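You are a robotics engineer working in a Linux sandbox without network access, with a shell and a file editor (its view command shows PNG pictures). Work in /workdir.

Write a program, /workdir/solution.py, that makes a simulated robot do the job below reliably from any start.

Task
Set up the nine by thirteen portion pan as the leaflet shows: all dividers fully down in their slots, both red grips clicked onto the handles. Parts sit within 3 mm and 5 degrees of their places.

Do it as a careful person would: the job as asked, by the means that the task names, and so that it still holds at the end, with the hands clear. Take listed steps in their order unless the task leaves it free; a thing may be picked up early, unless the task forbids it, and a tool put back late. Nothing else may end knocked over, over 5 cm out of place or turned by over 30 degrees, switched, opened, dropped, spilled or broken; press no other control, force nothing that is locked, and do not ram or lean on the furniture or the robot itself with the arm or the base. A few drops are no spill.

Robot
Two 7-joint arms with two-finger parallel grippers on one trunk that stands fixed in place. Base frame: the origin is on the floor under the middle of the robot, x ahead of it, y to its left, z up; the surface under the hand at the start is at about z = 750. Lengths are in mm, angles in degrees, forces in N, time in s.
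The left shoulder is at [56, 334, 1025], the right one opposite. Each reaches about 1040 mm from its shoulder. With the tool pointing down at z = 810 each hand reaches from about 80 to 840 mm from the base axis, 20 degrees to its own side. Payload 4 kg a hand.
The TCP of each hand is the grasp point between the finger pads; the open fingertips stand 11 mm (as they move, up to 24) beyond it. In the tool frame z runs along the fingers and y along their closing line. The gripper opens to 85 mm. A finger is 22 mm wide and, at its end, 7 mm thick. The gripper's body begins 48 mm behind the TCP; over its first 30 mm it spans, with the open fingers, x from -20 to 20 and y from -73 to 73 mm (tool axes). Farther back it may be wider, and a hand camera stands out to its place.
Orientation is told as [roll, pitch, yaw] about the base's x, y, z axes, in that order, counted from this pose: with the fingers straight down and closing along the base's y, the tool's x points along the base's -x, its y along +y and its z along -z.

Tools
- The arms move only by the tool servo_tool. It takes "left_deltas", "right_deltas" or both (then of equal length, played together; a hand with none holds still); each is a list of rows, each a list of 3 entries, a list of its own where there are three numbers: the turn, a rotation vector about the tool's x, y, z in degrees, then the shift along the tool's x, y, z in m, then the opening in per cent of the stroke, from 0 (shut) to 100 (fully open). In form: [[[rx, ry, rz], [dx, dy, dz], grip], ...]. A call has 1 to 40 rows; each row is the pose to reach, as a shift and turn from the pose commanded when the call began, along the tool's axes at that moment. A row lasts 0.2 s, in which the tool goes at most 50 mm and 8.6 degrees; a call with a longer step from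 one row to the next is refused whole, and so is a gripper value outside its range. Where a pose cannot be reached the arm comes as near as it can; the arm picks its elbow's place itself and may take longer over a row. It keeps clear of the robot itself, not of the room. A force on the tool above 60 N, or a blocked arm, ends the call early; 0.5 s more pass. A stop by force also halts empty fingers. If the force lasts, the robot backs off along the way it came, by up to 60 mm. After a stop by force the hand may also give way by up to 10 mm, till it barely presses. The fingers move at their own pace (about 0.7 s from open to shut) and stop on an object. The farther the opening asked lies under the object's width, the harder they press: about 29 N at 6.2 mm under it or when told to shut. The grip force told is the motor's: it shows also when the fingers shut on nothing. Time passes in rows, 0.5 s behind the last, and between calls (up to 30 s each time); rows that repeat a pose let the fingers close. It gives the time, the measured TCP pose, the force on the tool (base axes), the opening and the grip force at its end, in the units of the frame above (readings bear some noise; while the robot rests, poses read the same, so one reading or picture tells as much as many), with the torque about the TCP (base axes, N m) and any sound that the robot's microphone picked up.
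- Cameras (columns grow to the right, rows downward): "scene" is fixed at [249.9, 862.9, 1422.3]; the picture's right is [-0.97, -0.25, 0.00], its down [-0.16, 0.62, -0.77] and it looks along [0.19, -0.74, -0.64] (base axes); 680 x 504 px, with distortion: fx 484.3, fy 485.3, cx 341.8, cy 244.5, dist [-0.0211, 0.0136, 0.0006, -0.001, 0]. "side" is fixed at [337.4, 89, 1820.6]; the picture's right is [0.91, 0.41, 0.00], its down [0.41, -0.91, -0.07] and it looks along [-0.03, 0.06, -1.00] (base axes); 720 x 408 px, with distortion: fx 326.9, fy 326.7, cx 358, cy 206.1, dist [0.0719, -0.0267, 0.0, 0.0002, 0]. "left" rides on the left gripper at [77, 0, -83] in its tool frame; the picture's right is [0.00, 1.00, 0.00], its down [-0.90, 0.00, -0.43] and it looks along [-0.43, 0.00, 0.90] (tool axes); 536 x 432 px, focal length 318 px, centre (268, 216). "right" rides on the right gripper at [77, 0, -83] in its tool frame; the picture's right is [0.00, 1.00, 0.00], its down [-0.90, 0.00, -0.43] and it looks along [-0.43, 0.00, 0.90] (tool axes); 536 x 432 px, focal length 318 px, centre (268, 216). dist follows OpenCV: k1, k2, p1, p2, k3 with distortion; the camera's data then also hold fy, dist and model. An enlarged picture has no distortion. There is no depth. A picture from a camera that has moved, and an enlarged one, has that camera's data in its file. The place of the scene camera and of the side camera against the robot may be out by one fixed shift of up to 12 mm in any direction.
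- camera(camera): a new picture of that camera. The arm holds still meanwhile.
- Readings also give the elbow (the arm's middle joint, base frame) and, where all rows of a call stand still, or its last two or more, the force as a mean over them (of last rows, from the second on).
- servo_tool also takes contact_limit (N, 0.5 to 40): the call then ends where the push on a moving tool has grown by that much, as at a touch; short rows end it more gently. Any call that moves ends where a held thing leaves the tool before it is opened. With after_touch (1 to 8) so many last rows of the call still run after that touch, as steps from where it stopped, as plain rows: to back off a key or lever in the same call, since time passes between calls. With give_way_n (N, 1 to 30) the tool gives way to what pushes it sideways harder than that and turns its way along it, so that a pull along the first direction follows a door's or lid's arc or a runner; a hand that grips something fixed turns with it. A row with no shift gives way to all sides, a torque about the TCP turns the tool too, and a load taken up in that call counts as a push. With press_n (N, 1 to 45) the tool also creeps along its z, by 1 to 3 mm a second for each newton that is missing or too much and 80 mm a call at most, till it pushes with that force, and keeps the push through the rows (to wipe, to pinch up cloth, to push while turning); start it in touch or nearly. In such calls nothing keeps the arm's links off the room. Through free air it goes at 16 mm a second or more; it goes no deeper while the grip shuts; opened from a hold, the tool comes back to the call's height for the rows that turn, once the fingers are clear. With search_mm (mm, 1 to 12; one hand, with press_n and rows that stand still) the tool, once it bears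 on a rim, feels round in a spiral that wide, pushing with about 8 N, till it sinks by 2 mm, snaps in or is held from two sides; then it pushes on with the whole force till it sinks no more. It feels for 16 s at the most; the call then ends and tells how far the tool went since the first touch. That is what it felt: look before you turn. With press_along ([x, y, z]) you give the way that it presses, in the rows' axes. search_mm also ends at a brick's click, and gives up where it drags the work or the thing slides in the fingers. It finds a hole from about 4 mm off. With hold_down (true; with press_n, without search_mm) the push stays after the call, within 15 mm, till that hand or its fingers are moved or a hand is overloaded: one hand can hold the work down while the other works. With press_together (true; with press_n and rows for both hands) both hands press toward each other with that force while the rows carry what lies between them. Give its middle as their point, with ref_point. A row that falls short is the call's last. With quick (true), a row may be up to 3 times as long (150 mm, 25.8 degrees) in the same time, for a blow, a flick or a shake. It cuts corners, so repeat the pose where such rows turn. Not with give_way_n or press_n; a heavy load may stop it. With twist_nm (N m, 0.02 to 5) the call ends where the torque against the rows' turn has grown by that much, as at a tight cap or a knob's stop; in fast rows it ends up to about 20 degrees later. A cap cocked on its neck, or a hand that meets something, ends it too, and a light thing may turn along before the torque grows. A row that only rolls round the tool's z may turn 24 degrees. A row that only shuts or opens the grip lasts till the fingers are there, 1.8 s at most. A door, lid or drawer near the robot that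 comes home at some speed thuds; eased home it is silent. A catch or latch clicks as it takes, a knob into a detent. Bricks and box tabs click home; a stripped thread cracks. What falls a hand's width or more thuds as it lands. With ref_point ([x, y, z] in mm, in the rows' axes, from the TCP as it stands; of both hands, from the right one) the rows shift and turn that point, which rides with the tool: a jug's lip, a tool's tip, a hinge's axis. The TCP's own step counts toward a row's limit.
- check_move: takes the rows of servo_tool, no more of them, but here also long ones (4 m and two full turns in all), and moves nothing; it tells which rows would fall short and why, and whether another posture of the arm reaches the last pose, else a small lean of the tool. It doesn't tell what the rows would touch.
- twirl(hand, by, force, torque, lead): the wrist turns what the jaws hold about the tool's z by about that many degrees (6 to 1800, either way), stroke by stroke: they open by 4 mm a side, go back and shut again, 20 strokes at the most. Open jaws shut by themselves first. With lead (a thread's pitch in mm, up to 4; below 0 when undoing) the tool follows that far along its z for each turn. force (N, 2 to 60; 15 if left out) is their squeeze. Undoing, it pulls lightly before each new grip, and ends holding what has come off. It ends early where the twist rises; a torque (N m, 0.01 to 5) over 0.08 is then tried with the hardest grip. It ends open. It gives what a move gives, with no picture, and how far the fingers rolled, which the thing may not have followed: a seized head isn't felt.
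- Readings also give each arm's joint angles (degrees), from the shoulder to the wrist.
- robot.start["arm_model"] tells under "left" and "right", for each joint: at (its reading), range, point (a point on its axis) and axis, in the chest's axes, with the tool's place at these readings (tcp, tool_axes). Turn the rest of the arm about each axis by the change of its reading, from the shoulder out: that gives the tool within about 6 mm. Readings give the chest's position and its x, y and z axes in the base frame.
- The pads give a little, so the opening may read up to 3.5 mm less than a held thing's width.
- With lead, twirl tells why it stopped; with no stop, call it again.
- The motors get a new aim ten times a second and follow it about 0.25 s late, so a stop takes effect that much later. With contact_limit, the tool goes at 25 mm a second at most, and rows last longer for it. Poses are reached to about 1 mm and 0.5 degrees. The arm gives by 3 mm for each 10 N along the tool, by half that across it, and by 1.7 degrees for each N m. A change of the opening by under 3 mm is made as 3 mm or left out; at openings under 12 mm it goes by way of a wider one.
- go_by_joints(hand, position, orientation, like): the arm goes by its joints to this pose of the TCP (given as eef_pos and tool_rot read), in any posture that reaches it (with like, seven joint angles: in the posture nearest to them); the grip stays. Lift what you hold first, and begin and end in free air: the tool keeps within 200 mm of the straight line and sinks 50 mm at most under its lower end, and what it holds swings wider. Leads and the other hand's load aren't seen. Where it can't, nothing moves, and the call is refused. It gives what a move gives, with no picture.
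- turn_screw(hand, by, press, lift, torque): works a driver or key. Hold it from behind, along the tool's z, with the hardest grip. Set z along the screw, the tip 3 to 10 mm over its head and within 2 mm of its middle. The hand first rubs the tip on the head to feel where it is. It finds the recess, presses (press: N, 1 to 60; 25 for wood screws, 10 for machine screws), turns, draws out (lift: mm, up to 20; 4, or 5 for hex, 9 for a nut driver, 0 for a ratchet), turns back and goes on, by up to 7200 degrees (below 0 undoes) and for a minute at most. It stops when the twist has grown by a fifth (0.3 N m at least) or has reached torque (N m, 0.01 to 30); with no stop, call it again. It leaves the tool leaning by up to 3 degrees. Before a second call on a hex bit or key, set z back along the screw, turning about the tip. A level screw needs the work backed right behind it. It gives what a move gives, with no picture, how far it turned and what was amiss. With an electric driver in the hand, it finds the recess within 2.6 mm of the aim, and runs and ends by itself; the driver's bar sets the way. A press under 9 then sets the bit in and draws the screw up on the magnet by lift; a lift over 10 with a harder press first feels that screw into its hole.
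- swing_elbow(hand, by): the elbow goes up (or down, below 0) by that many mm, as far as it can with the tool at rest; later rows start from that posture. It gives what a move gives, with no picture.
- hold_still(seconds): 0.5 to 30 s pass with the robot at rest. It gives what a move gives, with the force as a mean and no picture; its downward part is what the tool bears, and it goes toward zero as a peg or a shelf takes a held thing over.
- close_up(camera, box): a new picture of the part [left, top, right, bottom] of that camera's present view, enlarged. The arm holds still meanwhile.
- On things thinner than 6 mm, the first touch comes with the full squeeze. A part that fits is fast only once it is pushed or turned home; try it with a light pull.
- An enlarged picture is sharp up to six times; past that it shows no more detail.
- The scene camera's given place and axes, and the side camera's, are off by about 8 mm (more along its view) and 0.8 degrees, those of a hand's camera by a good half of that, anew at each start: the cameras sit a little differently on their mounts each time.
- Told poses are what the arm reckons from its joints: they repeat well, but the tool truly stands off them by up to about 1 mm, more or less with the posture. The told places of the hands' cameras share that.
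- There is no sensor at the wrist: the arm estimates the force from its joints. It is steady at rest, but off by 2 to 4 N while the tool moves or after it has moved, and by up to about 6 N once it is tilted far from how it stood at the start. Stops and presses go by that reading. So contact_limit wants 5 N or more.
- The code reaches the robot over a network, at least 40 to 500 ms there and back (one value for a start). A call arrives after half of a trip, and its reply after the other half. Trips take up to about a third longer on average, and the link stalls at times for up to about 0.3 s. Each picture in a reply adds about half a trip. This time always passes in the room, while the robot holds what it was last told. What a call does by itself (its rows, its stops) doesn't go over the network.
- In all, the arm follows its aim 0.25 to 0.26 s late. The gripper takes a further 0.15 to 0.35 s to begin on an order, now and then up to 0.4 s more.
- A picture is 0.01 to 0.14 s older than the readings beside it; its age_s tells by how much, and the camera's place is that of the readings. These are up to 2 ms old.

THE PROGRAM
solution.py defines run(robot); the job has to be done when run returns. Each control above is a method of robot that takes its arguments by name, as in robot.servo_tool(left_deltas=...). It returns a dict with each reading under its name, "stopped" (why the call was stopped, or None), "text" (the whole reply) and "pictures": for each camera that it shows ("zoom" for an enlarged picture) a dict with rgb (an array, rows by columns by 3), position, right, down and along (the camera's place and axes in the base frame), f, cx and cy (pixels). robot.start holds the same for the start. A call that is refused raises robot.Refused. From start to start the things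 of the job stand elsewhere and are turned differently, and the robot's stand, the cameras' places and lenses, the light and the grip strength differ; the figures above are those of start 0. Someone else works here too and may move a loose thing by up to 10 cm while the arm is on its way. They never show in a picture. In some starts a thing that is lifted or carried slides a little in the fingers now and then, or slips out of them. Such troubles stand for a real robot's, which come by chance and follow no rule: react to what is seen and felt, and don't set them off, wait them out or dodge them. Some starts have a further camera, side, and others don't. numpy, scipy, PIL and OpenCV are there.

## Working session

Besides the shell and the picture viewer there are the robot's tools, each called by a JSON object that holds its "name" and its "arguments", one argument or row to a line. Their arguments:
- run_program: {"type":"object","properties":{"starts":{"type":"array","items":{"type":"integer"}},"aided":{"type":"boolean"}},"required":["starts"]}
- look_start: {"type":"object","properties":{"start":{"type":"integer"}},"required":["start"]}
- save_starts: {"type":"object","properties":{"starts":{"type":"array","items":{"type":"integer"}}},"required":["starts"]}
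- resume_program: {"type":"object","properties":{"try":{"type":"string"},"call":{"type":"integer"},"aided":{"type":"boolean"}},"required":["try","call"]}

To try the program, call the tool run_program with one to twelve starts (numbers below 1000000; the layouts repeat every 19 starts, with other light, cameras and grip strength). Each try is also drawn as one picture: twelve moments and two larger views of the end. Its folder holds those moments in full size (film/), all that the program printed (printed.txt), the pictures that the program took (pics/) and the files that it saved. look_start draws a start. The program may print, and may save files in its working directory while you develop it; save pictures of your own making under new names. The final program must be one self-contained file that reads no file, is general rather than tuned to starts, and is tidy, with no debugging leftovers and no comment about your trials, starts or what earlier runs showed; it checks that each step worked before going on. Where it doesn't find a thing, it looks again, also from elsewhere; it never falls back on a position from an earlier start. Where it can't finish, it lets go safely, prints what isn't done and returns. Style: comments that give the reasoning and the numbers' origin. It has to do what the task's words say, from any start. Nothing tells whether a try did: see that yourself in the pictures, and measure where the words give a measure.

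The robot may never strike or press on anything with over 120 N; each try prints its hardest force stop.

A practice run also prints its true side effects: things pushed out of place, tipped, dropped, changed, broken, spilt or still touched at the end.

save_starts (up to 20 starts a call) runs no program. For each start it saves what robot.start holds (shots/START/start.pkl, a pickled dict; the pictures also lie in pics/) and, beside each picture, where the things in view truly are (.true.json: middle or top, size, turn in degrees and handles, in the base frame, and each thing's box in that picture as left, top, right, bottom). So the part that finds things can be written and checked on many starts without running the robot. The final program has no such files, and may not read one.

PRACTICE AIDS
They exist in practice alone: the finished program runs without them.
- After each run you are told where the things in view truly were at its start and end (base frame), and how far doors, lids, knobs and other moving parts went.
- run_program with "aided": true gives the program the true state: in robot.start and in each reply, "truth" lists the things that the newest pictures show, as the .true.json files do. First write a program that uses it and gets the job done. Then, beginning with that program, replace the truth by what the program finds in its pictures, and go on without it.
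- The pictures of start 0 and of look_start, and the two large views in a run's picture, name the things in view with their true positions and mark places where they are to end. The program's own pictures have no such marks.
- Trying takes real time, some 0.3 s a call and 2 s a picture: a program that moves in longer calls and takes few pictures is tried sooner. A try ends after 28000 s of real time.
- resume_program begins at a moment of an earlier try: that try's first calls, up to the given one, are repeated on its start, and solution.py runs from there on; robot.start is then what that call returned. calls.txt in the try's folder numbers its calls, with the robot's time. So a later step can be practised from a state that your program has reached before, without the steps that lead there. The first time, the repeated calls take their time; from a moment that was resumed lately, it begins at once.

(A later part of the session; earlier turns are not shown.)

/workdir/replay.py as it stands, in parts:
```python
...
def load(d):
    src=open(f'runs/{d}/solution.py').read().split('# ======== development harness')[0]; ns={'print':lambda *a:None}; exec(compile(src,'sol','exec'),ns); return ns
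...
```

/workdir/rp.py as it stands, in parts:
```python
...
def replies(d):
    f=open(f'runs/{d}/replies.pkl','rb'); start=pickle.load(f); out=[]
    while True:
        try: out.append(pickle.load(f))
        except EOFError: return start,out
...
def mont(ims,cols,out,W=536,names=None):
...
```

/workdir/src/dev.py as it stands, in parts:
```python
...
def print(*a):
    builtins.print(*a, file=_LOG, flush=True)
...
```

```bash
cd /workdir; ls runs runs/008_* | head -60; cat shots/0/pics/000_scene.true.json | head -c 2500; ls shots/0/pics; cat aid1.py
```

```text
runs:
002_start0
003_start0
004_start0
005_start1
005_start12
005_start13
005_start14
005_start16
005_start2
005_start3
005_start8
006_start0
007_start0
007_start12
007_start13
008_start0
008_start12
008_start13

runs/008_start0:
calls.txt
film
film.png
log.txt
pics
printed.txt
replies.pkl
solution.py

runs/008_start12:
calls.txt
film
film.png
log.txt
pics
printed.txt
replies.pkl
solution.py

runs/008_start13:
calls.txt
film
film.png
log.txt
pics
printed.txt
replies.pkl
solution.py
{"time_s": 0.0, "things": [{"name": "portion pan", "centre": [448.0, 162.0, 789.0], "size": [406.0, 235.0, 54.0], "yaw": -89.0, "tilt": 0, "foot_top_z": [762.0, 816.0], "box": [242, 193, 401, 346]}, {"name": "long divider", "centre": [392.0, 495.0, 793.0], "size": [328.0, 2.0, 46.0], "yaw": 1.0, "tilt": 0, "foot_top_z": [770.0, 816.0], "box": [201, 384, 423, 446]}, {"name": "long divider", "centre": [393.0, 455.0, 793.0], "size": [328.0, 2.0, 46.0], "yaw": 1.0, "tilt": 0, "foot_top_z": [770.0, 816.0], "box": [212, 361, 426, 422]}, {"name": "long divider", "centre": [393.0, 415.0, 793.0], "size": [328.0, 2.0, 46.0], "yaw": 1.0, "tilt": 0, "foot_top_z": [770.0, 816.0], "box": [223, 341, 429, 398]}, {"name": "short divider", "centre":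 [345.0, -89.0, 793.0], "size": [227.0, 2.0, 46.0], "yaw": 1.0, "tilt": 0, "foot_top_z": [770.0, 816.0], "box": [354, 183, 452, 211]}, {"name": "short divider", "centre": [345.0, -119.0, 793.0], "size": [227.0, 2.0, 46.0], "yaw": 1.0, "tilt": 0, "foot_top_z": [770.0, 816.0], "box": [357, 177, 453, 196]}, {"name": "short divider", "centre": [346.0, -149.0, 793.0], "size": [227.0, 2.0, 46.0], "yaw": 1.0, "tilt": 0, "foot_top_z": [770.0, 816.0], "box": [359, 170, 454, 187]}, {"name": "short divider", "centre": [346.0, -179.0, 793.0], "size": [227.0, 2.0, 46.0], "yaw": 1.0, "tilt": 0, "foot_top_z": [770.0, 816.0], "box": [362, 163, 455, 181]}, {"name": "short divider", "centre": [347.0, -209.0, 793.0], "size": [227.0, 2.0, 46.0], "yaw": 1.0, "tilt": 0, "foot_top_z": [770.0, 816.0], "box": [364, 158, 455, 173]}, {"name": "short divider", "centre": [347.0, -239.0, 793.0], "size": [227.0, 2.0, 46.0], "yaw": 1.0, "tilt": 0, "foot_top_z": [770.0, 816.0], "box": [366, 152, 456, 168]}, {"name": "silicone grip", "centre": [260.0, 293.0, 771.0], "size": [20.0, 90.0, 19.0], "yaw": -131.0, "tilt": 0, "foot_top_z": [762.0, 781.0], "box": [395, 314, 438, 359]}, {"name": "silicone grip", "centre": [250.0, 74.0, 771.0], "size": [20.0, 90.0, 19.0], "yaw": -130.0, "tilt": 0, "foot_top_z": [762.0, 781.0], "box": [416, 240, 454, 272]}, {"name": "short divider holder", "centre": [346.0, -164.0, 773.0], "size": [180.0, 190.0, 22.0], "yaw": -89.0, "tilt": 0, "foot_top_z": [762.0, 784.0], "box": [361, 195, 442, 216]}, {"name": "long divider holder", "centre": [393.0, 455.0, 773.0], "size": [110.0, 190.0, 22.0], "yaw": -89.0, "tilt": 0, "foot_top_z": [762.0, 784.0], "box": [245, 364, 381, 448]}, {"name": "pan leaflet", "centre": [741.0, 198.0, 883.0], "size000_left.json
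000_left.png
000_left.true.json
000_right.json
000_right.png
000_right.true.json
000_scene.json
000_scene.png
000_scene.true.json
000_side.json
000_side.png
000_side.true.json
import numpy as np, cv2, pickle
from scipy.spatial.transform import Rotation as Rot
R0 = np.diag([-1.0, 1.0, -1.0]); UP=np.array([0,0,1.0])
CAM_P = np.array([77.0, 0, -83.0])
def rpy(r, p, y): return Rot.from_euler('xyz', [r, p, y], degrees=True).as_matrix() @ R0
def pose(yaw, tilt=0): return rpy(0,tilt,yaw)
def unit(a): return np.array([np.cos(np.radians(a)),np.sin(np.radians(a)),0])
N=[0]
import builtins
def print(*a):
    with open('log.txt','a') as f: builtins.print(*a,file=f)
class Hand:
    def __init__(s, robot, name):
        s.r=robot; s.name=name; s.side=1 if name=='left' else -1
        s.read(robot.start); s.p=s.mp; s.R=s.mR; s.g=100
    def read(s,o):
        s.o=o; s.mp=np.array(o[s.name+'_eef_pos'],float); s.mR=rpy(*o[s.name+'_tool_rot']); s.F=np.array(o[s.name+'_wrist_force']); s.w=o[s.name+'_grip_width']
    def span(s,p,R): return np.linalg.norm(p-310*R[:,2]-[60,330*s.side,1025])
    def move(s, p=None, R=None, g=None, step=40, turn=8, hold=0, tag='', contact=False, **kw):
        p = s.p if p is None else np.array(p, float); R = s.R if R is None else R; g = s.g if g is None else g
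        dp = s.R.T @ (p - s.p); rv = Rot.from_matrix(s.R.T @ R).as_rotvec(degrees=True)
        n = int(max(1, np.ceil(np.linalg.norm(dp)/step), np.ceil(np.linalg.norm(rv)/turn)))
        rows = [[list(rv*k/n), list(dp*k/n/1000), g] for k in range(1, n+1)]; rows += [rows[-1]]*hold
        o = s.r.servo_tool(**{s.name+'_deltas': rows}, **kw); s.read(o); s.g=g
        e=s.mp-p; er=Rot.from_matrix(s.mR@R.T).as_rotvec(degrees=True)
        s.p,s.R=p,R
        if o['stopped'] or kw.get('press_n') or (not contact and (np.linalg.norm(e)>3 or np.linalg.norm(er)>1.2)): s.p,s.R=s.mp,s.mR; tag+=' RESYNC'
        extra=[l for l in o['text'].split('\n') if not l.startswith(('left','right','chest','time_s'))]
        print(f"{o['time_s']:6.1f} {s.name[0]} {tag:10s}", np.round(p,1), 'e',np.round(e,1),np.round(er,1),'F',s.F,'w',s.w,o[s.name+'_gripper_force'],'q',np.round(o[s.name+'_joint angles']).astype(int), o['stopped'] or '', extra or '')
        return o
    def shot(s,name,box=None):
        o = s.r.camera(camera=s.name) if box is None else s.r.close_up(camera=s.name, box=box)
        pic = o['pictures'][s.name if box is None else 'zoom']
        N[0]+=1
        pickle.dump({'pic':pic,'truth':o.get('truth'),'p':s.mp,'R':s.mR,'hand':s.name,'w':s.w}, open(f'{N[0]:03d}_{name}.pkl','wb'))
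        s.truth=o.get('truth'); return pic
    def view(s,cam,yaw,tilt,name):
        R=pose(yaw,tilt); s.move(np.array(cam,float)-R@CAM_P,R,100,hold=1,tag=name); return s.shot(name)
def find(truth, name): return [t for t in truth if t['name']==name]
def tell(h,name,P):
    c=find(h.truth,name)
    if c:
        t=min(c,key=lambda t:np.linalg.norm(t['centre']-P)); print('      truth',name,'off',np.round(t['centre']-P,1),'yaw',t['yaw'],'tilt',t['tilt'])
def run(robot):
    L,Rr=Hand(robot,'left'),Hand(robot,'right')
    T=robot.start['truth']
    pan=np.array(find(T,'portion pan')[0]['centre'])
    longs=sorted([np.array(t['centre']) for t in find(T,'long divider')],key=lambda c:c[1])
    shorts=sorted([np.array(t['centre']) for t in find(T,'short divider')],key=lambda c:-c[1])
    d=np.mean(longs,0)-np.mean(shorts,0); a=np.degrees(np.arctan2(d[1],d[0])-np.arctan2(618,58.5)); print('yaw',a)
    ex,ey=unit(a),unit(a+90)
    def park(h): h.move([430,470*h.side,1050],pose(180*h.side,0),tag='park')
    for h in (Rr,L):
        h.move([450,400*h.side,1080],pose(90*h.side,0)); park(h)
    for h in (Rr,L):
        sd=h.side
        if h is L: h.view([540,80,1300],180,25,'over')
        h.view([pan[0],pan[1]+50*sd,1130],180*sd,25,'cal'); h.view([pan[0]+50,pan[1]+60*sd,1060],180*sd,10,'cal')
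        h.view([pan[0]-30,pan[1]+20*sd,1130],135*sd,25,'cal'); h.view([pan[0]-30,pan[1],1110],90*sd,25,'cal')
        c=np.mean(longs if h is L else shorts,0)
        h.view([c[0],c[1],1130],180*sd,25,'rack')
        park(h)
    def divider(h,c,slot,yaw0,yaw1,off,name):
        for tilt in (0,5,10,15,20,25):
            if max(h.span(c+UP*120,pose(yaw0,tilt))  ,h.span(slot+UP*120,pose(yaw1,tilt)))<700: break
        print('==',name,h.name,'tilt',tilt)
        Ra,Rb=pose(yaw0,tilt),pose(yaw1,tilt)
        def tcp(top,yaw,R): return top-unit(yaw)*off-UP*22-R[:,2]*24
        A=tcp(np.r_[c[:2],816],yaw0,Ra); B=tcp(np.r_[slot[:2],812],yaw1,Rb)
        h.move(A+UP*110,Ra,100,tag='hover',hold=1); h.shot('hover'); tell(h,name,c)
        h.move(A+UP*40,g=19,tag='pre'); h.move(A,step=15,tag='down',contact_limit=10); h.move(g=0,tag='shut',contact=True)
        h.shot('shut'); tell(h,name,c)
        h.move(A+UP*80,step=15,tag='lift'); h.shot('lift'); tell(h,name,c+UP*80)
        h.move(B+UP*86,Rb,step=30,tag='carry',hold=1); 
        h.move(B+UP*58,step=15,tag='above',hold=1); h.shot('above'); tell(h,name,np.r_[slot[:2],789+58])
        h.move(B+UP*6,step=4,contact_limit=10,tag='in',contact=True)
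        h.move(B-UP*5,step=1,contact_limit=10,tag='seat',contact=True)
        h.move(g=19,tag='open',contact=True); h.move(h.p+UP*100,tag='up'); h.move(g=100); h.shot('after'); tell(h,name,np.r_[slot[:2],789]); tell(h,'portion pan',pan)
    for k in range(3): divider(L,longs[k],pan+ex*57.25*(1-k),180+a,90+a,0,'long divider')
    cur=L
    for k in range(6):
        slot=pan+ey*330/7*(2.5-k)
        h=Rr if Rr.span(slot+UP*120+ex*28,pose(180,20))<700 else L
        if h is not cur: park(cur); cur=h
        divider(h,shorts[k],slot,180+a,180+a,28.6,'short divider')
    park(cur)
    L.view([pan[0]-150,pan[1],1250],180,25,'grips')
    grips=sorted(find(L.truth,'silicone grip'),key=lambda t:-t['centre'][1]); park(L)
    if min(h.span(np.array(t['centre'])+UP*17,pose(0)) for h,t in zip((L,Rr),grips))<265: grips=grips[::-1]
    for h,t in zip((L,Rr),grips):
        c=np.array(t['centre']); y=(t['yaw']+90-90-(-20*h.side))%180+90-20*h.side
        y=t['yaw']+90; y=(y-(180-20*h.side)+90)%180-90+180-20*h.side
        A=np.r_[c[:2],766+22.5]
        h.move(A+UP*110,pose(y),100,tag='hover',hold=1); h.shot('ghover'); tell(h,'silicone grip',c)
        t=min(find(h.truth,'silicone grip') or [t],key=lambda t:np.linalg.norm(t['centre']-c))
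        c=np.array(t['centre']); y=t['yaw']+90; y=(y-(180-20*h.side)+90)%180-90+180-20*h.side; A=np.r_[c[:2],766+22.5]
        h.move(A+UP*40,pose(y),g=45); h.move(A,step=15,contact_limit=10,tag='down'); h.move(g=0,tag='shut',contact=True); h.shot('gshut')
        h.move(A+UP*90,step=20,tag='lift'); h.shot('glift'); tell(h,'silicone grip',c+UP*90)
        B=pan+ey*200*h.side; B[2]=A[2]+(811.5-762)
        h.move(B+UP*40,pose(180+a),step=30,tag='carry'); h.move(B+UP*8,step=15,tag='above',hold=1); h.shot('gabove'); tell(h,'silicone grip',B-UP*17.5)
        for dz in (-6,-9,-14,-17,-20,-23):
            o=h.move(B+UP*dz,step=1,tag='press',contact=True,hold=2)
            if h.F[2]>25 or 'heard' in o['text']: break
        h.shot('gpress'); tell(h,'silicone grip',B-UP*17.5); tell(h,'portion pan',pan)
        h.move(g=36,contact=True); h.move(h.p+UP*100); h.move(g=100); h.shot('gafter');  tell(h,'silicone grip',B-UP*17.5); tell(h,'portion pan',pan)
        park(h)
    L.view([pan[0],pan[1],1130],180,25,'end')
```

View /workdir/start0/pics/000_scene.png

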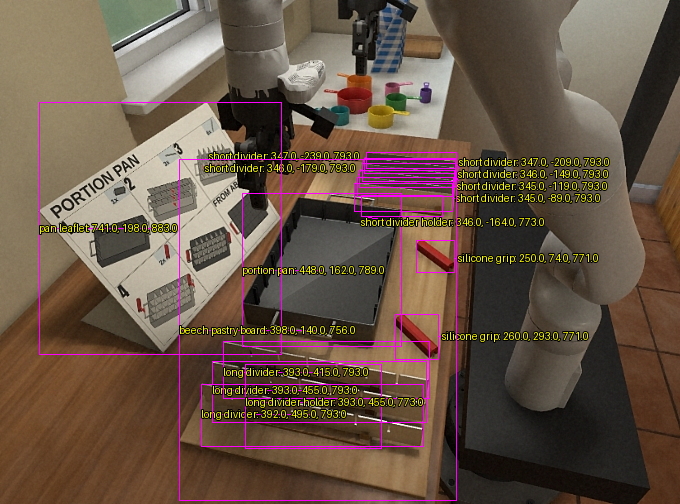

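```bash
cd /workdir; sed -n 1,95p runs/008_start13/log.txt | cut -c1-190; echo ....; tail -n 45 runs/008_start13/log.txt | cut -c1-190
```

```text
   #1 8s l go [ 400.1  450.1 1060.1] [   0    0 -180] F [-1  1 -1] w 85.2 q [-31   8 -13  96   2  77  18]  
   #2 15s r go [ 400.  -450.3 1059.7] [  0   0 180] F [ 2 -2  3] w 85.2 q [-25   8  -6  96   1  77  18]  
   #3 18s l se [ 506.4   79.6 1192.2] [   0   25 -180] F [-4  2  0] w 85.2 q [ 15  15 -33  70  27  80 -47]  
   #4 camera left  
   #5 21s l se [ 629.4  268.5 1033.8] [   0   25 -180] F [-2  3  1] w 85.2 q [-10  22 -26  89  21  47 -23]  
   #6 camera left  
   #7 23s l se [632.1 177.7 966. ] [  0  10 180] F [-1  1  1] w 85.2 q [  3  37 -24  73  20  64 -29]  
   #8 camera left  
   #9 24s l se [ 589.2   47.5 1034. ] [   0   26 -180] F [-2  2  0] w 85.2 q [ 22  28 -21  80  31  57 -53]  
   #10 camera left  
   #11 26s l se [ 589.5  182.3 1023.8] [  0  26 135] F [-1  0  1] w 85.2 q [-32  33 -63  90  25  50  12]  
   #12 camera left  
   #13 28s l se [ 612.9  171.9 1003.2] [ 0 25 90] F [-3  2  0] w 85.2 q [-26  54 -72  67  29  76  58]  
   #14 camera left  
left lens [ -0.1   1.3 -11.6   0.3  -0.   -0.1  -0.2] [646.2 143.6] -0.11732368423151607
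   #15 33s r se [ 632.8   13.7 1033.5] [   0   26 -180] F [ 0 -2  3] w 85.2 q [ 31  37 -14  63  28  63 -50]  
   #16 camera right  
   #17 36s l se [ 399.1  449.9 1059.6] [   0    0 -180] F [0 0 0] w 85.2 q [-67  15 -60  95  13  78   6]  
   #18 37s r se [621.4  91.5 959.9] [   0   11 -180] F [-1 -2  2] w 85.2 q [ 35  56 -16  36  21  82 -45]  
   #19 camera right  
   #20 39s r se [ 565.5  196.5 1015.4] [  0  25 180] F [ 1 -1  1] w 85.2 q [ 51  52 -11  36  31  79 -60]  
   #21 camera right  
   #22 41s r se [ 591.8   99.8 1024.3] [   0   26 -135] F [-1 -1  2] w 85.2 q [ 22  39 -32  66  23  55  -7]  
   #23 camera right  
   #24 43s r se [ 616.1  110.1 1004. ] [  0  26 -90] F [ 0 -2  3] w 85.2 q [ 14  56 -50  42  22  75  46]  
   #25 camera right  
right lens [ 0.5 -4.1  3.8 -0.3  0.3 -0.2 -0.2] [644.8 143.5] 0.1237922766032825
   #26 48s r se [ 398.5 -449.8 1060.3] [  0   0 180] F [-2 -2  2] w 85.2 q [-45   9 -30  95   5  77  14]  
   #27 51s l se [ 583.1  174.4 1033.8] [   0   25 -180] F [-3  1  2] w 85.2 q [-12  25 -49  92  40  54 -50]  
   #28 camera left  
pan moved [-0.2  0.3] -0.02
   #29 54s l se [ 533.5  444.4 1038. ] [   0   25 -180] F [-3  1 -1] w 85.2 q [-67  20 -64 102  20  45  -3]  
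   #30 camera left  
PICK long left [596.  396.6 793. ] 3
post cost 5.2 [ 552.9   63.7 1080.6] room 49
   #31 58s r se [ 550.9   64.7 1081.4] [ 41  28 -68] F [ 0 -2  3] w 85.2 q [ -4  26 -52  98  26  19  45]  
   #32 60s l se [596.5 396.1 868.1] [  0   0 180] F [0 2 0] w 16.0 q [-30  49 -45  80  36  66 -19]  
   #33 camera left  
last look [-0.2  0.4  0. ] 0.8 [0.8]
   #34 63s l se [596.  396.5 817.7] [  0   0 180] F [-2 -1  1] w 16.0 q [-30  52 -42  83  38  59 -21] {'contact_limit': 8} 
   #35 64s l se [596.1 396.4 818. ] [  0   0 180] F [-2 -1  1] w 2.0 q [-30  52 -42  83  38  59 -21]  
   #36 66s l se [596.2 395.9 889. ] [  0   0 180] F [-2  1 -2] w 2.0 q [-31  48 -46  79  34  68 -18]  
   #37 70s l se [703.1 143.8 888.9] [ 0  0 90] F [-1  0 -1] w 2.0 q [  2  67 -56  38  50  90  56]  
post cost 3.0 [ 552.9   63.7 1080.6] room 52
   #38 71s r se [ 551.7   63.6 1080.5] [ 41  28 -68] F [ 1 -2  2] w 85.2 q [ -4  26 -52  98  26  19  45]  
   #39 camera left  
   #40 close_up right [173, 56, 356, 203] 
   #41 close_up right [159, 234, 367, 402] 
watch [-2.   0.6  1.3] [-0.1 -0.4  0. ] 0.76 rim [0.1 0. ]
   #42 74s l se [703.6 141.7 866.4] [ 0  0 90] F [-3  1 -2] w 2.0 q [  2  68 -56  41  50  86  55]  
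   #43 close_up right [168, 65, 343, 206] 
   #44 close_up right [155, 236, 352, 395] 
watch [-0.2  0.7  0.4] [-0.2 -0.   0. ] 0.74 rim [ 0.  -0.1]
entry error [-0.2  0.4 -0. ] [ 0.3 -0.2 -0.2]
   #45 76s l se [703.  141.2 850.1] [ 0  0 90] F [-5  1  1] w 2.0 q [  2  69 -55  42  50  85  55] {'contact_limit': 7} 
   #46 close_up right [163, 71, 333, 208] 
   #47 close_up right [151, 237, 341, 391] 
watch [ 0.1  0.5 -0. ] [-0.2 -0.2  0. ] 0.75 rim [-0.1 -0. ]
   #48 79s l se [702.9 142.  817.8] [ 0  0 90] F [-5  1  0] w 2.0 q [  1  71 -56  45  52  82  53] {'contact_limit': 10} 
   #49 82s l se [703.1 141.6 814.1] [ 0  0 90] F [-3  1  0] w 2.0 q [  1  71 -56  45  52  81  53] {'contact_limit': 8} ["stopped in row 8 (left hand): the force on the tool changed by as muc
seat 1.6456524086727313
   #50 83s l se [703.8 142.3 814.1] [ 0  0 90] F [-3  1  0] w 16.0 q [  1  71 -56  45  52  82  53]  
   #51 84s l se [704.  141.9 883.9] [ 0  0 90] F [-3  0 -1] w 16.0 q [  3  67 -56  38  50  89  56]  
   #52 close_up right [156, 85, 314, 212] 
   #53 close_up right [144, 240, 319, 381] 
watch [-0.   0.4  1.4] [-0.  -0.7 -0. ] 0.65 rim [-0.1  0. ]
   #54 89s r se [ 399.9 -450.6 1059.4] [   0    0 -180] F [ 0 -1  3] w 85.2 q [-47  10 -32  95   5  77  14]  
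   #55 92s l se [ 582.8  173.5 1033.8] [  0  26 180] F [-2  1 -1] w 85.2 q [-11  24 -46  92  38  53 -48]  
   #56 camera left  
pan moved [-0.1  0. ] -0.0
   #57 95s l se [ 553.6  437.1 1038.8] [  0  26 180] F [-2  0  0] w 85.2 q [-61  21 -60  99  21  45  -5]  
   #58 camera left  
PICK long left [596.  438.1 793. ] 2
post cost 5.2 [ 495.6   63.8 1080.6] room 63
   #59 99s r se [ 494.5   63.  1080.6] [ 41  28 -68] F [ 1 -2  2] w 85.2 q [ -4  18 -51 106  21  16  44]  
   #60 102s l se [597.3 438.5 869.1] [  0   0 180] F [-2  1 -1] w 16.0 q [-33  49 -42  79  34  65 -13]  
   #61 camera left  
last look [-0.  -1.1  0. ] 0.83 [0.9]
   #62 104s l se [597.5 437.3 818.9] [  0   0 180] F [-1  1  0] w 16.0 q [-32  52 -40  81  37  60 -15] {'contact_limit': 8} 
   #63 106s l se [597.5 436.9 818.9] [  0   0 180] F [0 0 1] w 2.0 q [-32  52 -40  81  37  60 -15]  
   #64 107s l se [597.  437.5 890.1] [  0   0 180] F [-2  1 -2] w 2.0 q [-34  47 -43  77  33  68 -12]  
   #65 111s l se [646.7 143.9 888. ] [ 0  0 90] F [-3  1  0] w 2.0 q [ -3  60 -57  58  48  82  47]  
post cost 3.0 [ 495.6   63.8 1080.6] room 57
   #66 113s r se [ 494.    63.9 1080.4] [ 41  28 -68] F [ 1 -2  2] w 85.2 q [ -3  18 -51 106  22  16  44]  
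   #67 camera left  
   #68 close_up right [174, 55, 357, 203] 
   #69 close_up right [161, 234, 367, 400] 
watch [-3.6  0.7  0.4] [-0.2 -0.2  0. ] 0.62 rim [-0.   0.2]
   #70 115s l se [646.4 139.9 867.1] [ 0  0 90] F [-1  2  0] w 2.0 q [ -3  62 -57  60  49  80  46]  
   #71 close_up right [168, 64, 343, 205] 
   #72 close_up right [155, 236, 352, 395] 
watch [0.1 0.7 0.1] [-0.  0. -0.] 0.68 rim [0.1 0.1]
entry error [ 0.2  0.4 -0.5] [-0.   0.1  0. ]
   #73 118s l se [646.  140.3 851.5] [ 0  0 90] F [-4  1  2] w 2.0 q [ -3  63 -57  61  50  78  45] {'contact_limit': 7} 
   #74 close_up right [165, 70, 334, 207] 
....
   #265 357s r se [616.2  72.8 814.2] [   0    5 -180] F [ 0 -1  3] w 16.0 q [ 38  61   2  49   2  66 -37]  
   #266 359s r se [615.6  73.4 884.4] [   0    5 -180] F [ 0 -1  1] w 16.0 q [ 38  58   2  43   1  75 -37]  
   #267 close_up left [176, 232, 293, 326] 
   #268 close_up left [177, 105, 293, 199] 
watch [ 3.2 -0.4 -3.4] [ 0.1 -0.4 -0. ] 0.57 rim [-0.2 -0.2]
   #269 361s l se [ 399.6  449.3 1060.5] [   0    0 -180] F [-2  0  0] w 85.2 q [-69  16 -64  94  15  79   3]  
   #270 363s r se [ 580.5  113.9 1034. ] [   0   26 -180] F [1 0 0] w 84.8 q [ 53  41  10  55  13  67 -50]  
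   #271 camera right  
pan moved [ 0.  -0.4] -0.02
   #272 366s r se [ 492.1 -257.7 1037.7] [   0   26 -180] F [2 2 2] w 84.8 q [ 27   2  15 112   7  41 -17]  
   #273 camera right  
PICK short right [ 538.3 -256.2  793. ] 1
post cost 0.9 [ 612.7  181.6 1088.8] room 49
   #274 370s l se [ 613.6  182.1 1088.5] [  38   20 -165] F [-2  1  1] w 85.2 q [-43  30 -64  91   2  40 -19]  
   #275 372s r se [ 508.7 -257.   867.6] [   0    0 -180] F [ 2 -2  5] w 15.6 q [ 18  31  12 101  -8  48  -2]  
   #276 camera right  
last look [-0.   0.3  0. ] 0.89 [0.9]
   #277 374s r se [ 508.7 -256.2  817.3] [   0    0 -180] F [-1 -2  4] w 15.6 q [ 17  36  11 104 -10  41   0] {'contact_limit': 8} 
   #278 376s r se [ 508.7 -256.3  817.3] [   0    0 -180] F [-1 -2  4] w 2.0 q [ 17  36  11 104 -10  41  -1]  
   #279 377s r se [ 508.8 -256.4  888.8] [   0    0 -180] F [0 0 2] w 2.0 q [19 29 14 99 -8 52 -2]  
   #280 380s r se [616.8  25.4 889. ] [   0    0 -180] F [-2 -1  3] w 2.0 q [ 37  56  12  45 -10  79 -28]  
post cost 0.0 [ 612.7  181.6 1088.8] room 41
   #281 381s l se [ 614.4  182.7 1088.7] [  38   20 -165] F [-1  1  1] w 85.2 q [-43  30 -64  91   2  40 -19]  
   #282 camera right  
   #283 close_up left [197, 234, 335, 345] 
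   #284 close_up left [199, 87, 335, 197] 
watch [-0.9  1.1 -1.3] [ 0.2  0.2 -0. ] 0.56 rim [ 0.  -0.1]
   #285 383s r se [617.3  25.4 869. ] [   0    0 -180] F [1 0 2] w 2.0 q [ 37  57  12  47 -10  77 -28]  
   #286 close_up left [191, 234, 322, 339] 
   #287 close_up left [193, 93, 322, 198] 
watch [0.2 1.  0.2] [ 0.1 -0.2 -0.1] 0.51 rim [ 0.1 -0.1]
entry error [-0.1 -0.2  0. ] [-0.1 -0.3 -0.1]
   #288 386s r se [617.6  25.4 853.1] [   0    0 -180] F [0 0 2] w 2.0 q [ 37  58  12  48 -10  75 -28] {'contact_limit': 7} 
   #289 close_up left [187, 233, 313, 334] 
   #290 close_up left [188, 97, 314, 198] 
watch [0.1 1.2 0.4] [ 0.2  0.7 -0.2] 0.48 rim [-0.  -0.1]
   #291 389s r se [617.7  25.7 819.3] [   0    0 -180] F [ 2 -2  3] w 2.0 q [ 37  60  11  50 -10  70 -27] {'contact_limit': 10} 
   #292 391s r se [617.6  25.8 813.4] [   0    0 -180] F [ 1 -2  8] w 2.0 q [ 37  60  11  50 -10  70 -28] {'contact_limit': 8} 
seat -1.1252380000332778
   #293 392s r se [617.9  26.1 812.2] [   0    0 -180] F [2 0 5] w 16.0 q [ 37  60  11  50 -10  70 -28]  
   #294 394s r se [617.8  25.5 882.9] [   0    0 -180] F [ 0 -2  1] w 16.0 q [ 36  57  12  45 -10  78 -28]  
   #295 close_up left [178, 232, 294, 326] 
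   #296 close_up left [178, 106, 294, 199] 
watch [ 2.9 -0.2 -4.3] [ 0.2 -0.5  0. ] 0.62 rim [-0.  -0.1]
cpu 22
```

```bash
cd /workdir; python - <<'E'
import pickle,numpy as np
s=pickle.load(open('shots/0/start.pkl','rb'))
print(s.keys()); m=s['arm_model']['left']
print(m if not isinstance(m,dict) else '\n'.join(f'{k}: {v}' for k,v in m.items()))
import json,glob
for i in range(19):
    T={}
    for f in glob.glob(f'shots/{i}/pics/*.true.json'):
        for t in json.load(open(f))['things']: T[(t['name'],tuple(t['centre']))]=t
    P=[t for t in T.values() if t['name']=='portion pan'][0]; B=[t for t in T.values() if 'board' in t['name']][0]
    a=np.radians(P['yaw']+90); R=np.array([[np.cos(a),np.sin(a)],[-np.sin(a),np.cos(a)]])
    rel=lambda t:np.round(R@(np.array(t['centre'][:2])-P['centre'][:2])).astype(int)
    print(i,P['centre'][:2],P['yaw']+90,'board',rel(B),B['yaw'],'grips',[(tuple(rel(t).tolist()),t['yaw']) for t in T.values() if 'grip' in t['name']],'leaf',[(rel(t).tolist(),t['size'],t['yaw']) for t in T.values() if 'leaflet' in t['name']], sorted({t['name'] for t in T.values()}-{'portion pan','long divider','short divider','silicone grip','short divider holder','long divider holder','pan leaflet','beech pastry board'}) if i<2 else '')
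E
```

```text
dict_keys(['stopped', 'text', 'time_s', 'left_eef_pos', 'left_tool_rot', 'left_wrist_force', 'left_torque', 'left_grip_width', 'left_gripper_force', 'left_joint angles', 'left_elbow', 'right_eef_pos', 'right_tool_rot', 'right_wrist_force', 'right_torque', 'right_grip_width', 'right_gripper_force', 'right_joint angles', 'right_elbow', 'chest position', 'chest axes', 'pictures', 'arm_model'])
at: [-43.25, 34.79, -78.72, 83.09, 34.06, 89.23, 146.36]
range: [[-175.0, 175.0], [-126.0, 126.0], [-175.0, 175.0], [2.0, 145.0], [-175.0, 175.0], [-117.0, 117.0], [-175.0, 175.0]]
point: [[60.0, 330.0, -128.4], [56.3, 333.9, 0.0], [139.4, 420.8, 172.8], [224.0, 498.6, 349.1], [394.7, 379.0, 350.1], [482.9, 320.3, 348.9], [483.0, 320.1, 181.4]]
axis: [[0.0, 0.0, -1.0], [-0.6851, 0.7284, 0.0], [0.4157, 0.391, 0.8212], [0.4526, 0.6942, -0.5596], [0.8332, -0.5529, -0.0121], [0.5529, 0.8332, 0.0006], [0.0014, -0.0002, -1.0]]
slides: [False, False, False, False, False, False, False]
tcp: [483.2, 320.0, 39.4]
tool_axes: [[-1.0, -0.0012, -0.0014], [-0.0012, 1.0, -0.0002], [0.0014, -0.0002, -1.0]]
0 [448.0, 162.0] 1.0 board [-50 -21] -89.0 grips [((-186, 134), -131.0), ((-200, -85), -130.0)] leaf [([294, 31], [420.0, 193.0, 265.0], -99.0)] []
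1 [604.0, 19.0] 0.0 board [-50 -22] -90.0 grips [((-218, 16), 167.0), ((-185, -107), 0.0)] leaf [] []
2 [492.0, 10.0] 0.0 board [-50 -22] -90.0 grips [((-204, 65), 24.0), ((-197, -41), -100.0)] leaf [([255, -32], [420.0, 193.0, 265.0], -90.0)] 
3 [450.0, 94.0] 0.0 board [-50 -22] -90.0 grips [((-210, 86), 140.0), ((-197, -89), 137.0)] leaf [([294, 85], [420.0, 193.0, 265.0], -85.0)] 
4 [599.0, -41.0] 0.0 board [-50 -22] -90.0 grips [((-202, 140), -16.0), ((-151, -94), 13.0)] leaf [] 
5 [498.0, 202.0] 1.0 board [-49 -21] -89.0 grips [((-180, 47), -44.0), ((-199, -143), -176.0)] leaf [([275, -26], [420.0, 193.0, 265.0], -97.0)] 
6 [595.0, 34.0] 0.0 board [-50 -21] -90.0 grips [((-209, 101), 17.0), ((-177, -53), -59.0)] leaf [] 
7 [498.0, 48.0] 1.0 board [-50 -22] -89.0 grips [((-222, 80), 1.0), ((-207, -185), -128.0)] leaf [([289, -16], [420.0, 193.0, 265.0], -92.0)] 
8 [446.0, 0.0] 0.0 board [-50 -22] -90.0 grips [((-224, 71), -11.0), ((-205, -101), -159.0)] leaf [([280, 9], [420.0, 193.0, 265.0], -82.0)] 
9 [595.0, 93.0] 0.0 board [-50 -22] -90.0 grips [((-196, 19), 48.0), ((-191, -174), 88.0)] leaf [] 
10 [502.0, 185.0] 0.0 board [-50 -23] -90.0 grips [((-196, 134), 73.0), ((-191, -66), -79.0)] leaf [([288, -22], [420.0, 193.0, 265.0], -98.0)] 
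11 [501.0, 137.0] 0.0 board [-50 -22] -90.0 grips [((-183, 133), 163.0), ((-163, -131), 167.0)] leaf [([271, 20], [420.0, 193.0, 265.0], -94.0)] 
12 [499.0, 212.0] 0.0 board [-50 -22] -90.0 grips [((-188, 121), -59.0), ((-186, -106), 0.0)] leaf [] 
13 [645.0, 143.0] 0.0 board [-50 -22] -90.0 grips [((-173, 78), 141.0), ((-210, -42), 1.0)] leaf [] 
14 [595.0, 194.0] 0.0 board [-49 -22] -90.0 grips [((-185, 62), 0.0), ((-201, -186), 121.0)] leaf [] 
15 [454.0, 71.0] -1.0 board [-51 -22] -91.0 grips [((-177, 22), -109.0), ((-205, -135), 60.0)] leaf [([295, 17], [420.0, 193.0, 265.0], -83.0)] 
16 [645.0, -20.0] 1.0 board [-49 -21] -89.0 grips [((-188, 98), -123.0), ((-209, -61), 152.0)] leaf [([281, 125], [420.0, 193.0, 265.0], -86.0)] 
17 [595.0, 93.0] 0.0 board [-50 -22] -90.0 grips [((-186, 23), -90.0), ((-188, -157), -37.0)] leaf [([255, 23], [420.0, 193.0, 265.0], -92.0)] 
18 [507.0, 190.0] 0.0 board [-50 -22] -90.0 grips [((-201, 83), 127.0), ((-193, -56), -29.0)] leaf [([263, -58], [420.0, 193.0, 265.0], -92.0)] 
```

```bash
cd /workdir; cat pk.py; ls runs/005_start13 | grep -E "_g" | tr '\n' ' '; python - <<'E'
import pickle,glob,cv2
from rp import mont
fs=[f for f in sorted(glob.glob('runs/005_start13/*_g*.pkl'))][:6]+[f for f in sorted(glob.glob('runs/005_start13/*_g*.pkl'))][6:7]+sorted(glob.glob('runs/005_start13/*end.pkl'))
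mont([pickle.load(open(f,'rb'))['pic']['rgb'][...,::-1] for f in fs],4,'v/a.png',480,[f.split('/')[-1] for f in fs])
E
```

```text
import sys,cv2,numpy as np,pickle
out=sys.argv[1]; cols=int(sys.argv[2]); W=int(sys.argv[3]); ims=[]
for f in sys.argv[4:]:
    if f.endswith('.pkl'): im=pickle.load(open(f,'rb'))['pic']['rgb'][...,::-1].copy()
    else: im=cv2.imread(f)
    h=int(W*0.806)
    sc=min(W/im.shape[1],h/im.shape[0])
    im=cv2.resize(im,None,fx=sc,fy=sc,interpolation=cv2.INTER_AREA if sc<1 else cv2.INTER_CUBIC)
    c=np.zeros((h,W,3),np.uint8); c[:im.shape[0],:im.shape[1]]=im[:h,:W]
    cv2.putText(c,'/'.join(f.split('/')[-2:])[:-4][-34:],(4,14),0,0.5,(0,255,255),1); ims.append(c)
while len(ims)%cols: ims.append(ims[0]*0)
cv2.imwrite(out,np.vstack([np.hstack(ims[i:i+cols]) for i in range(0,len(ims),cols)]))
057_grips.pkl 058_ghover.pkl 059_gshut.pkl 060_glift.pkl 061_gabove.pkl 062_gpress.pkl 063_gafter.pkl 064_ghover.pkl 065_gshut.pkl 066_glift.pkl 067_gabove.pkl 068_gpress.pkl 069_gafter.pkl 
```

View /workdir/v/a.png

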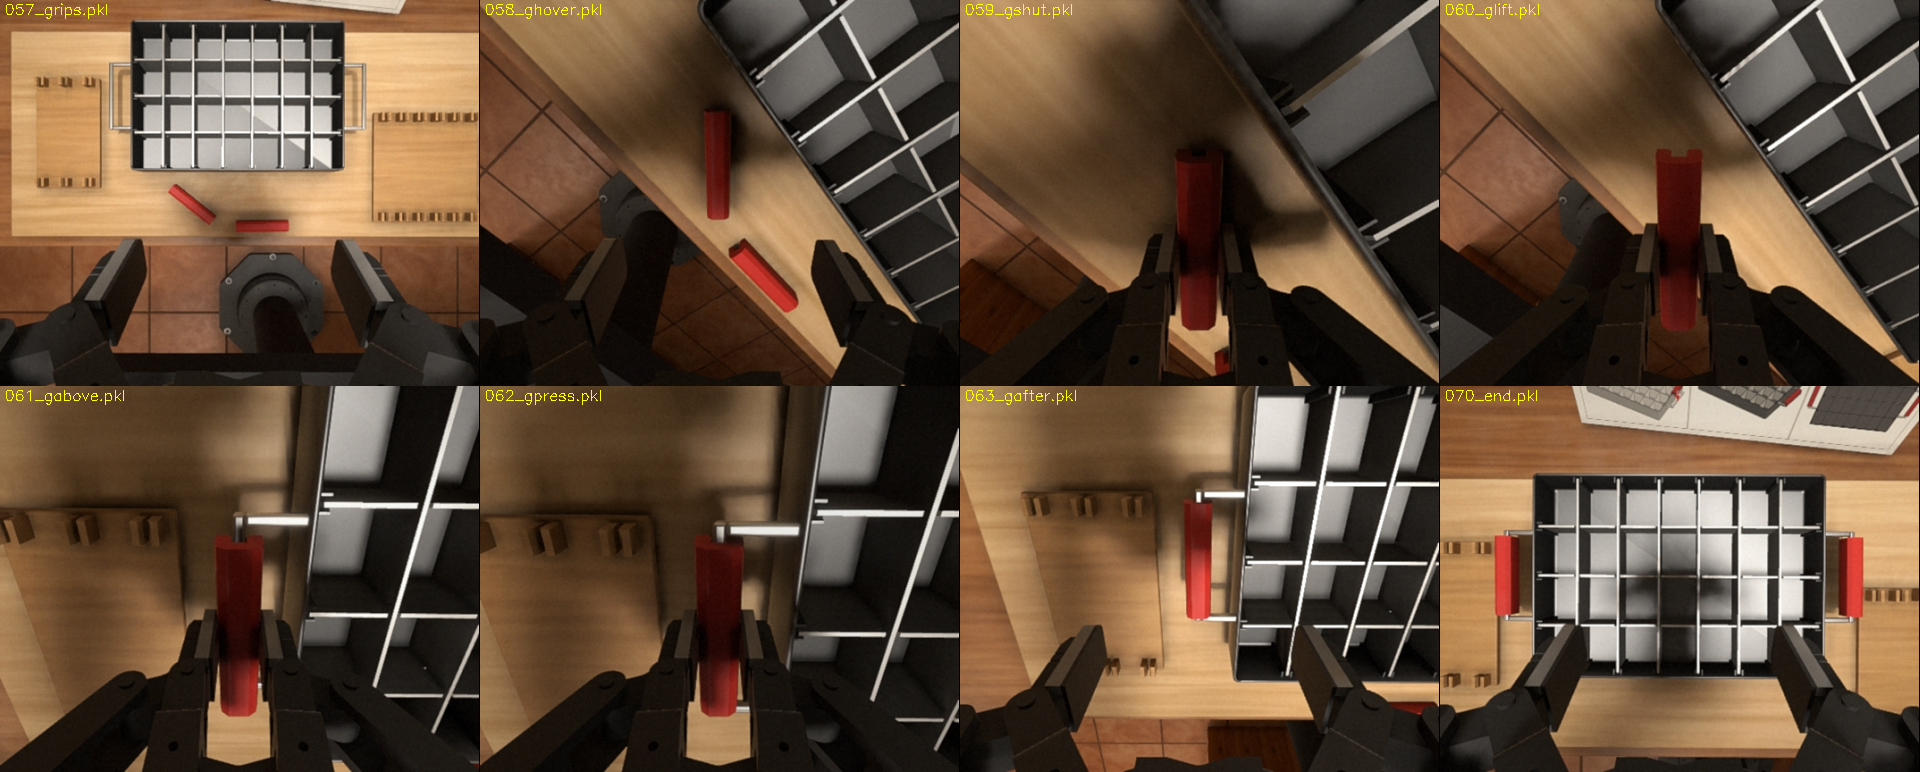

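```bash
cd /workdir; python - <<'E'
import pickle,glob,cv2,numpy as np
from rp import mont
L=lambda n:pickle.load(open(glob.glob(f'runs/005_start13/{n:03d}_*.pkl')[0],'rb'))['pic']['rgb'][...,::-1]
g=lambda im:(255*(im/255)**.6).astype(np.uint8)
mont([g(L(60)[150:230,218:318]),g(L(60)[300:380,218:318]),g(L(58)[255:355,250:374]),g(L(58)[110:250,180:354])],4,'v/a.png',450)
for f in sorted(glob.glob('runs/005_*/*glift.pkl'))[:14]:
    im=pickle.load(open(f,'rb'))['pic']['rgb'].astype(int); print(f[5:],im[200,268],im[330,268],im[60,100])
E
```

```text
005_start13/060_glift.pkl [67 11  5] [79 20 15] [171 133  91]
005_start13/066_glift.pkl [93 19 11] [35  5  3] [49 43 38]
005_start2/060_glift.pkl [87 17 10] [93 30 23] [76 71 65]
005_start2/066_glift.pkl [96 26 19] [86 19 13] [121 108  99]
005_start3/060_glift.pkl [118  30  22] [76 15  9] [158 120  79]
005_start3/066_glift.pkl [96 18 12] [109  29  22] [155 103  67]
005_start8/060_glift.pkl [124  30  24] [89 21 13] [188 149 102]
005_start8/066_glift.pkl [95 19 14] [80 29 25] [68 64 61]
```

View /workdir/v/a.png

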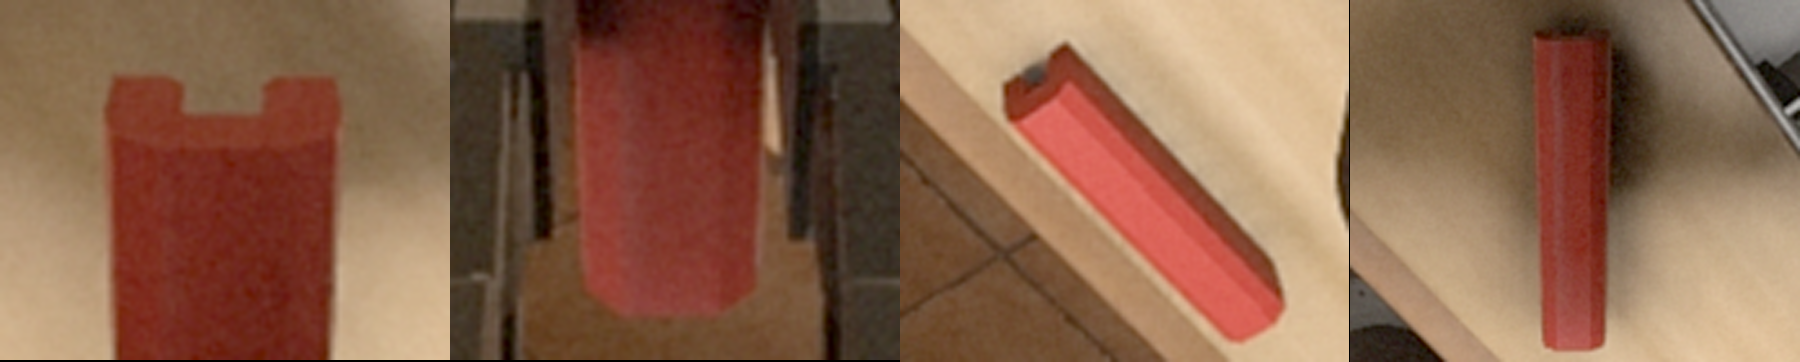

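```bash
cd /workdir; grep -E "^   #[0-9]+ [0-9]+s l " runs/008_start12/log.txt | sed -E 's/F \[[^]]*\] //; s/\{.*//' | cut -c1-120 | awk 'NR<=16 || NR%3==0' | head -40; python - <<'E'
from rp import *
import collections
for d in ('008_start0','008_start13'):
    s,R=replies(d)
    for h in ('left','right'):
        Q=np.array([r[3][h+'_joint angles'] for r in R if r[0]!='refused' and 'left_eef_pos' in r[3]]); print(d,h,Q.min(0).round(),Q.max(0).round())
E
```

```text
   #1 9s l go [ 399.8  450.2 1060. ] [   0    0 -180] w 85.1 q [-24   8  -5  96   1  76  19]  
   #3 19s l se [ 506.6   79.9 1192. ] [  0  25 180] w 85.1 q [ 16  15 -31  70  26  79 -46]  
   #5 22s l se [ 488.2  328.  1033.8] [   0   26 -180] w 85.1 q [-15   2 -15 113   1  40  -1]  
   #7 24s l se [491.4 237.4 966. ] [   0   11 -180] w 85.1 q [ -1  17 -19 104  11  50 -23]  
   #9 25s l se [ 448.4  107.7 1033.7] [  0  26 180] w 85.1 q [ 22   8 -22 106  27  50 -58]  
   #11 28s l se [ 447.9  242.3 1023.9] [  0  26 135] w 85.1 q [ -8   2  -7 115 -24  47  60]  
   #13 31s l se [ 472.   231.7 1003.6] [ 0 26 90] w 85.1 q [-18  19 -17  98 -22  66 101]  
   #15 34s l se [ 400.  450. 1060.] [  0   0 180] w 85.1 q [-17   7   3  96   0  76  20]  
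   #27 52s l se [ 435.3  241.3 1034.3] [   0   26 -180] w 85.1 q [  0  -4 -18 118  10  42 -25]  
   #29 55s l se [ 387.7  512.5 1038.1] [   0   25 -180] w 85.1 q [-13  -4  29 118 -20  48  53]  
   #32 62s l se [449.2 464.  867.6] [  0   0 179] w 16.5 q [ -5  27  20 109 -13  46  32]  
   #34 65s l se [449.2 464.3 818.1] [  0   0 179] w 16.5 q [ -7  33  18 112 -16  38  35] 
   #35 66s l se [449.4 464.4 817.9] [  0   0 179] w 2.0 q [ -7  33  18 112 -16  38  35]  
   #36 68s l se [449.4 464.5 889. ] [  0   0 179] w 2.0 q [ -4  25  20 107 -11  49  31]  
   #37 72s l se [555.8 210.1 888.6] [ 0  0 90] w 2.0 q [10 36 -5 87  4 57 74]  
   #42 75s l se [555.8 212.4 868.9] [ 0  0 90] w 2.0 q [10 37 -5 88  3 55 74]  
   #48 81s l se [555.9 212.2 820.1] [ 0  0 90] w 2.0 q [10 42 -5 91  4 48 74] 
   #51 85s l se [555.4 212.5 883.4] [ 0  0 90] w 15.8 q [10 36 -5 88  3 56 75]  
   #60 103s l se [449.3 506.5 868.2] [  0   0 180] w 15.8 q [  5  33  43 106 -28  52  52]  
   #64 109s l se [449.8 504.4 889.3] [  0   0 179] w 2.0 q [  6  31  44 105 -27  55  51]  
   #73 120s l se [498.7 212.5 852. ] [ 0  0 90] w 2.0 q [ 27  33  18 102 -13  47  88] 
   #78 126s l se [499.2 212.7 812.5] [ 0  0 90] w 15.8 q [ 26  37  16 104 -15  41  89]  
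   #85 138s l se [ 406.1  546.9 1037.3] [   0   26 -180] w 85.1 q [ 55 -17  87 113   4  46  32]  
   #91 150s l se [449.9 544.5 817.9] [  0   0 180] w 2.0 q [117 -45 131 106  44  50  -8]  
   #98 160s l se [441.2 213.3 868.8] [ 0  0 90] w 2.0 q [149 -46 108 112  50  62  26]  
   #105 168s l se [441.5 213.  813.9] [ 0  0 90] w 2.0 q [153 -51 114 115  58  56  21] 
   #110 174s l se [ 399.9  450.4 1060.6] [   0    0 -180] w 15.8 q [ 98 -18 102  97  18  79   2]  
008_start0 left [-31. -51. -33.  70. -38.  37. -70.] [156.  39. 121. 127.  54.  79. 109.]
008_start0 right [-71. -30. -97.  45. -36.  32. -81.] [ 62.  48.  -9. 107.  44.  86. 142.]
008_start13 left [-70.   8. -72.  38.  -0.  40. -77.] [ 39.  71. -13. 102.  52.  90.  58.]
008_start13 right [-50.   2. -60.  36. -10.  14. -65.] [ 53.  63.  15. 119.  56.  82. 144.]
```

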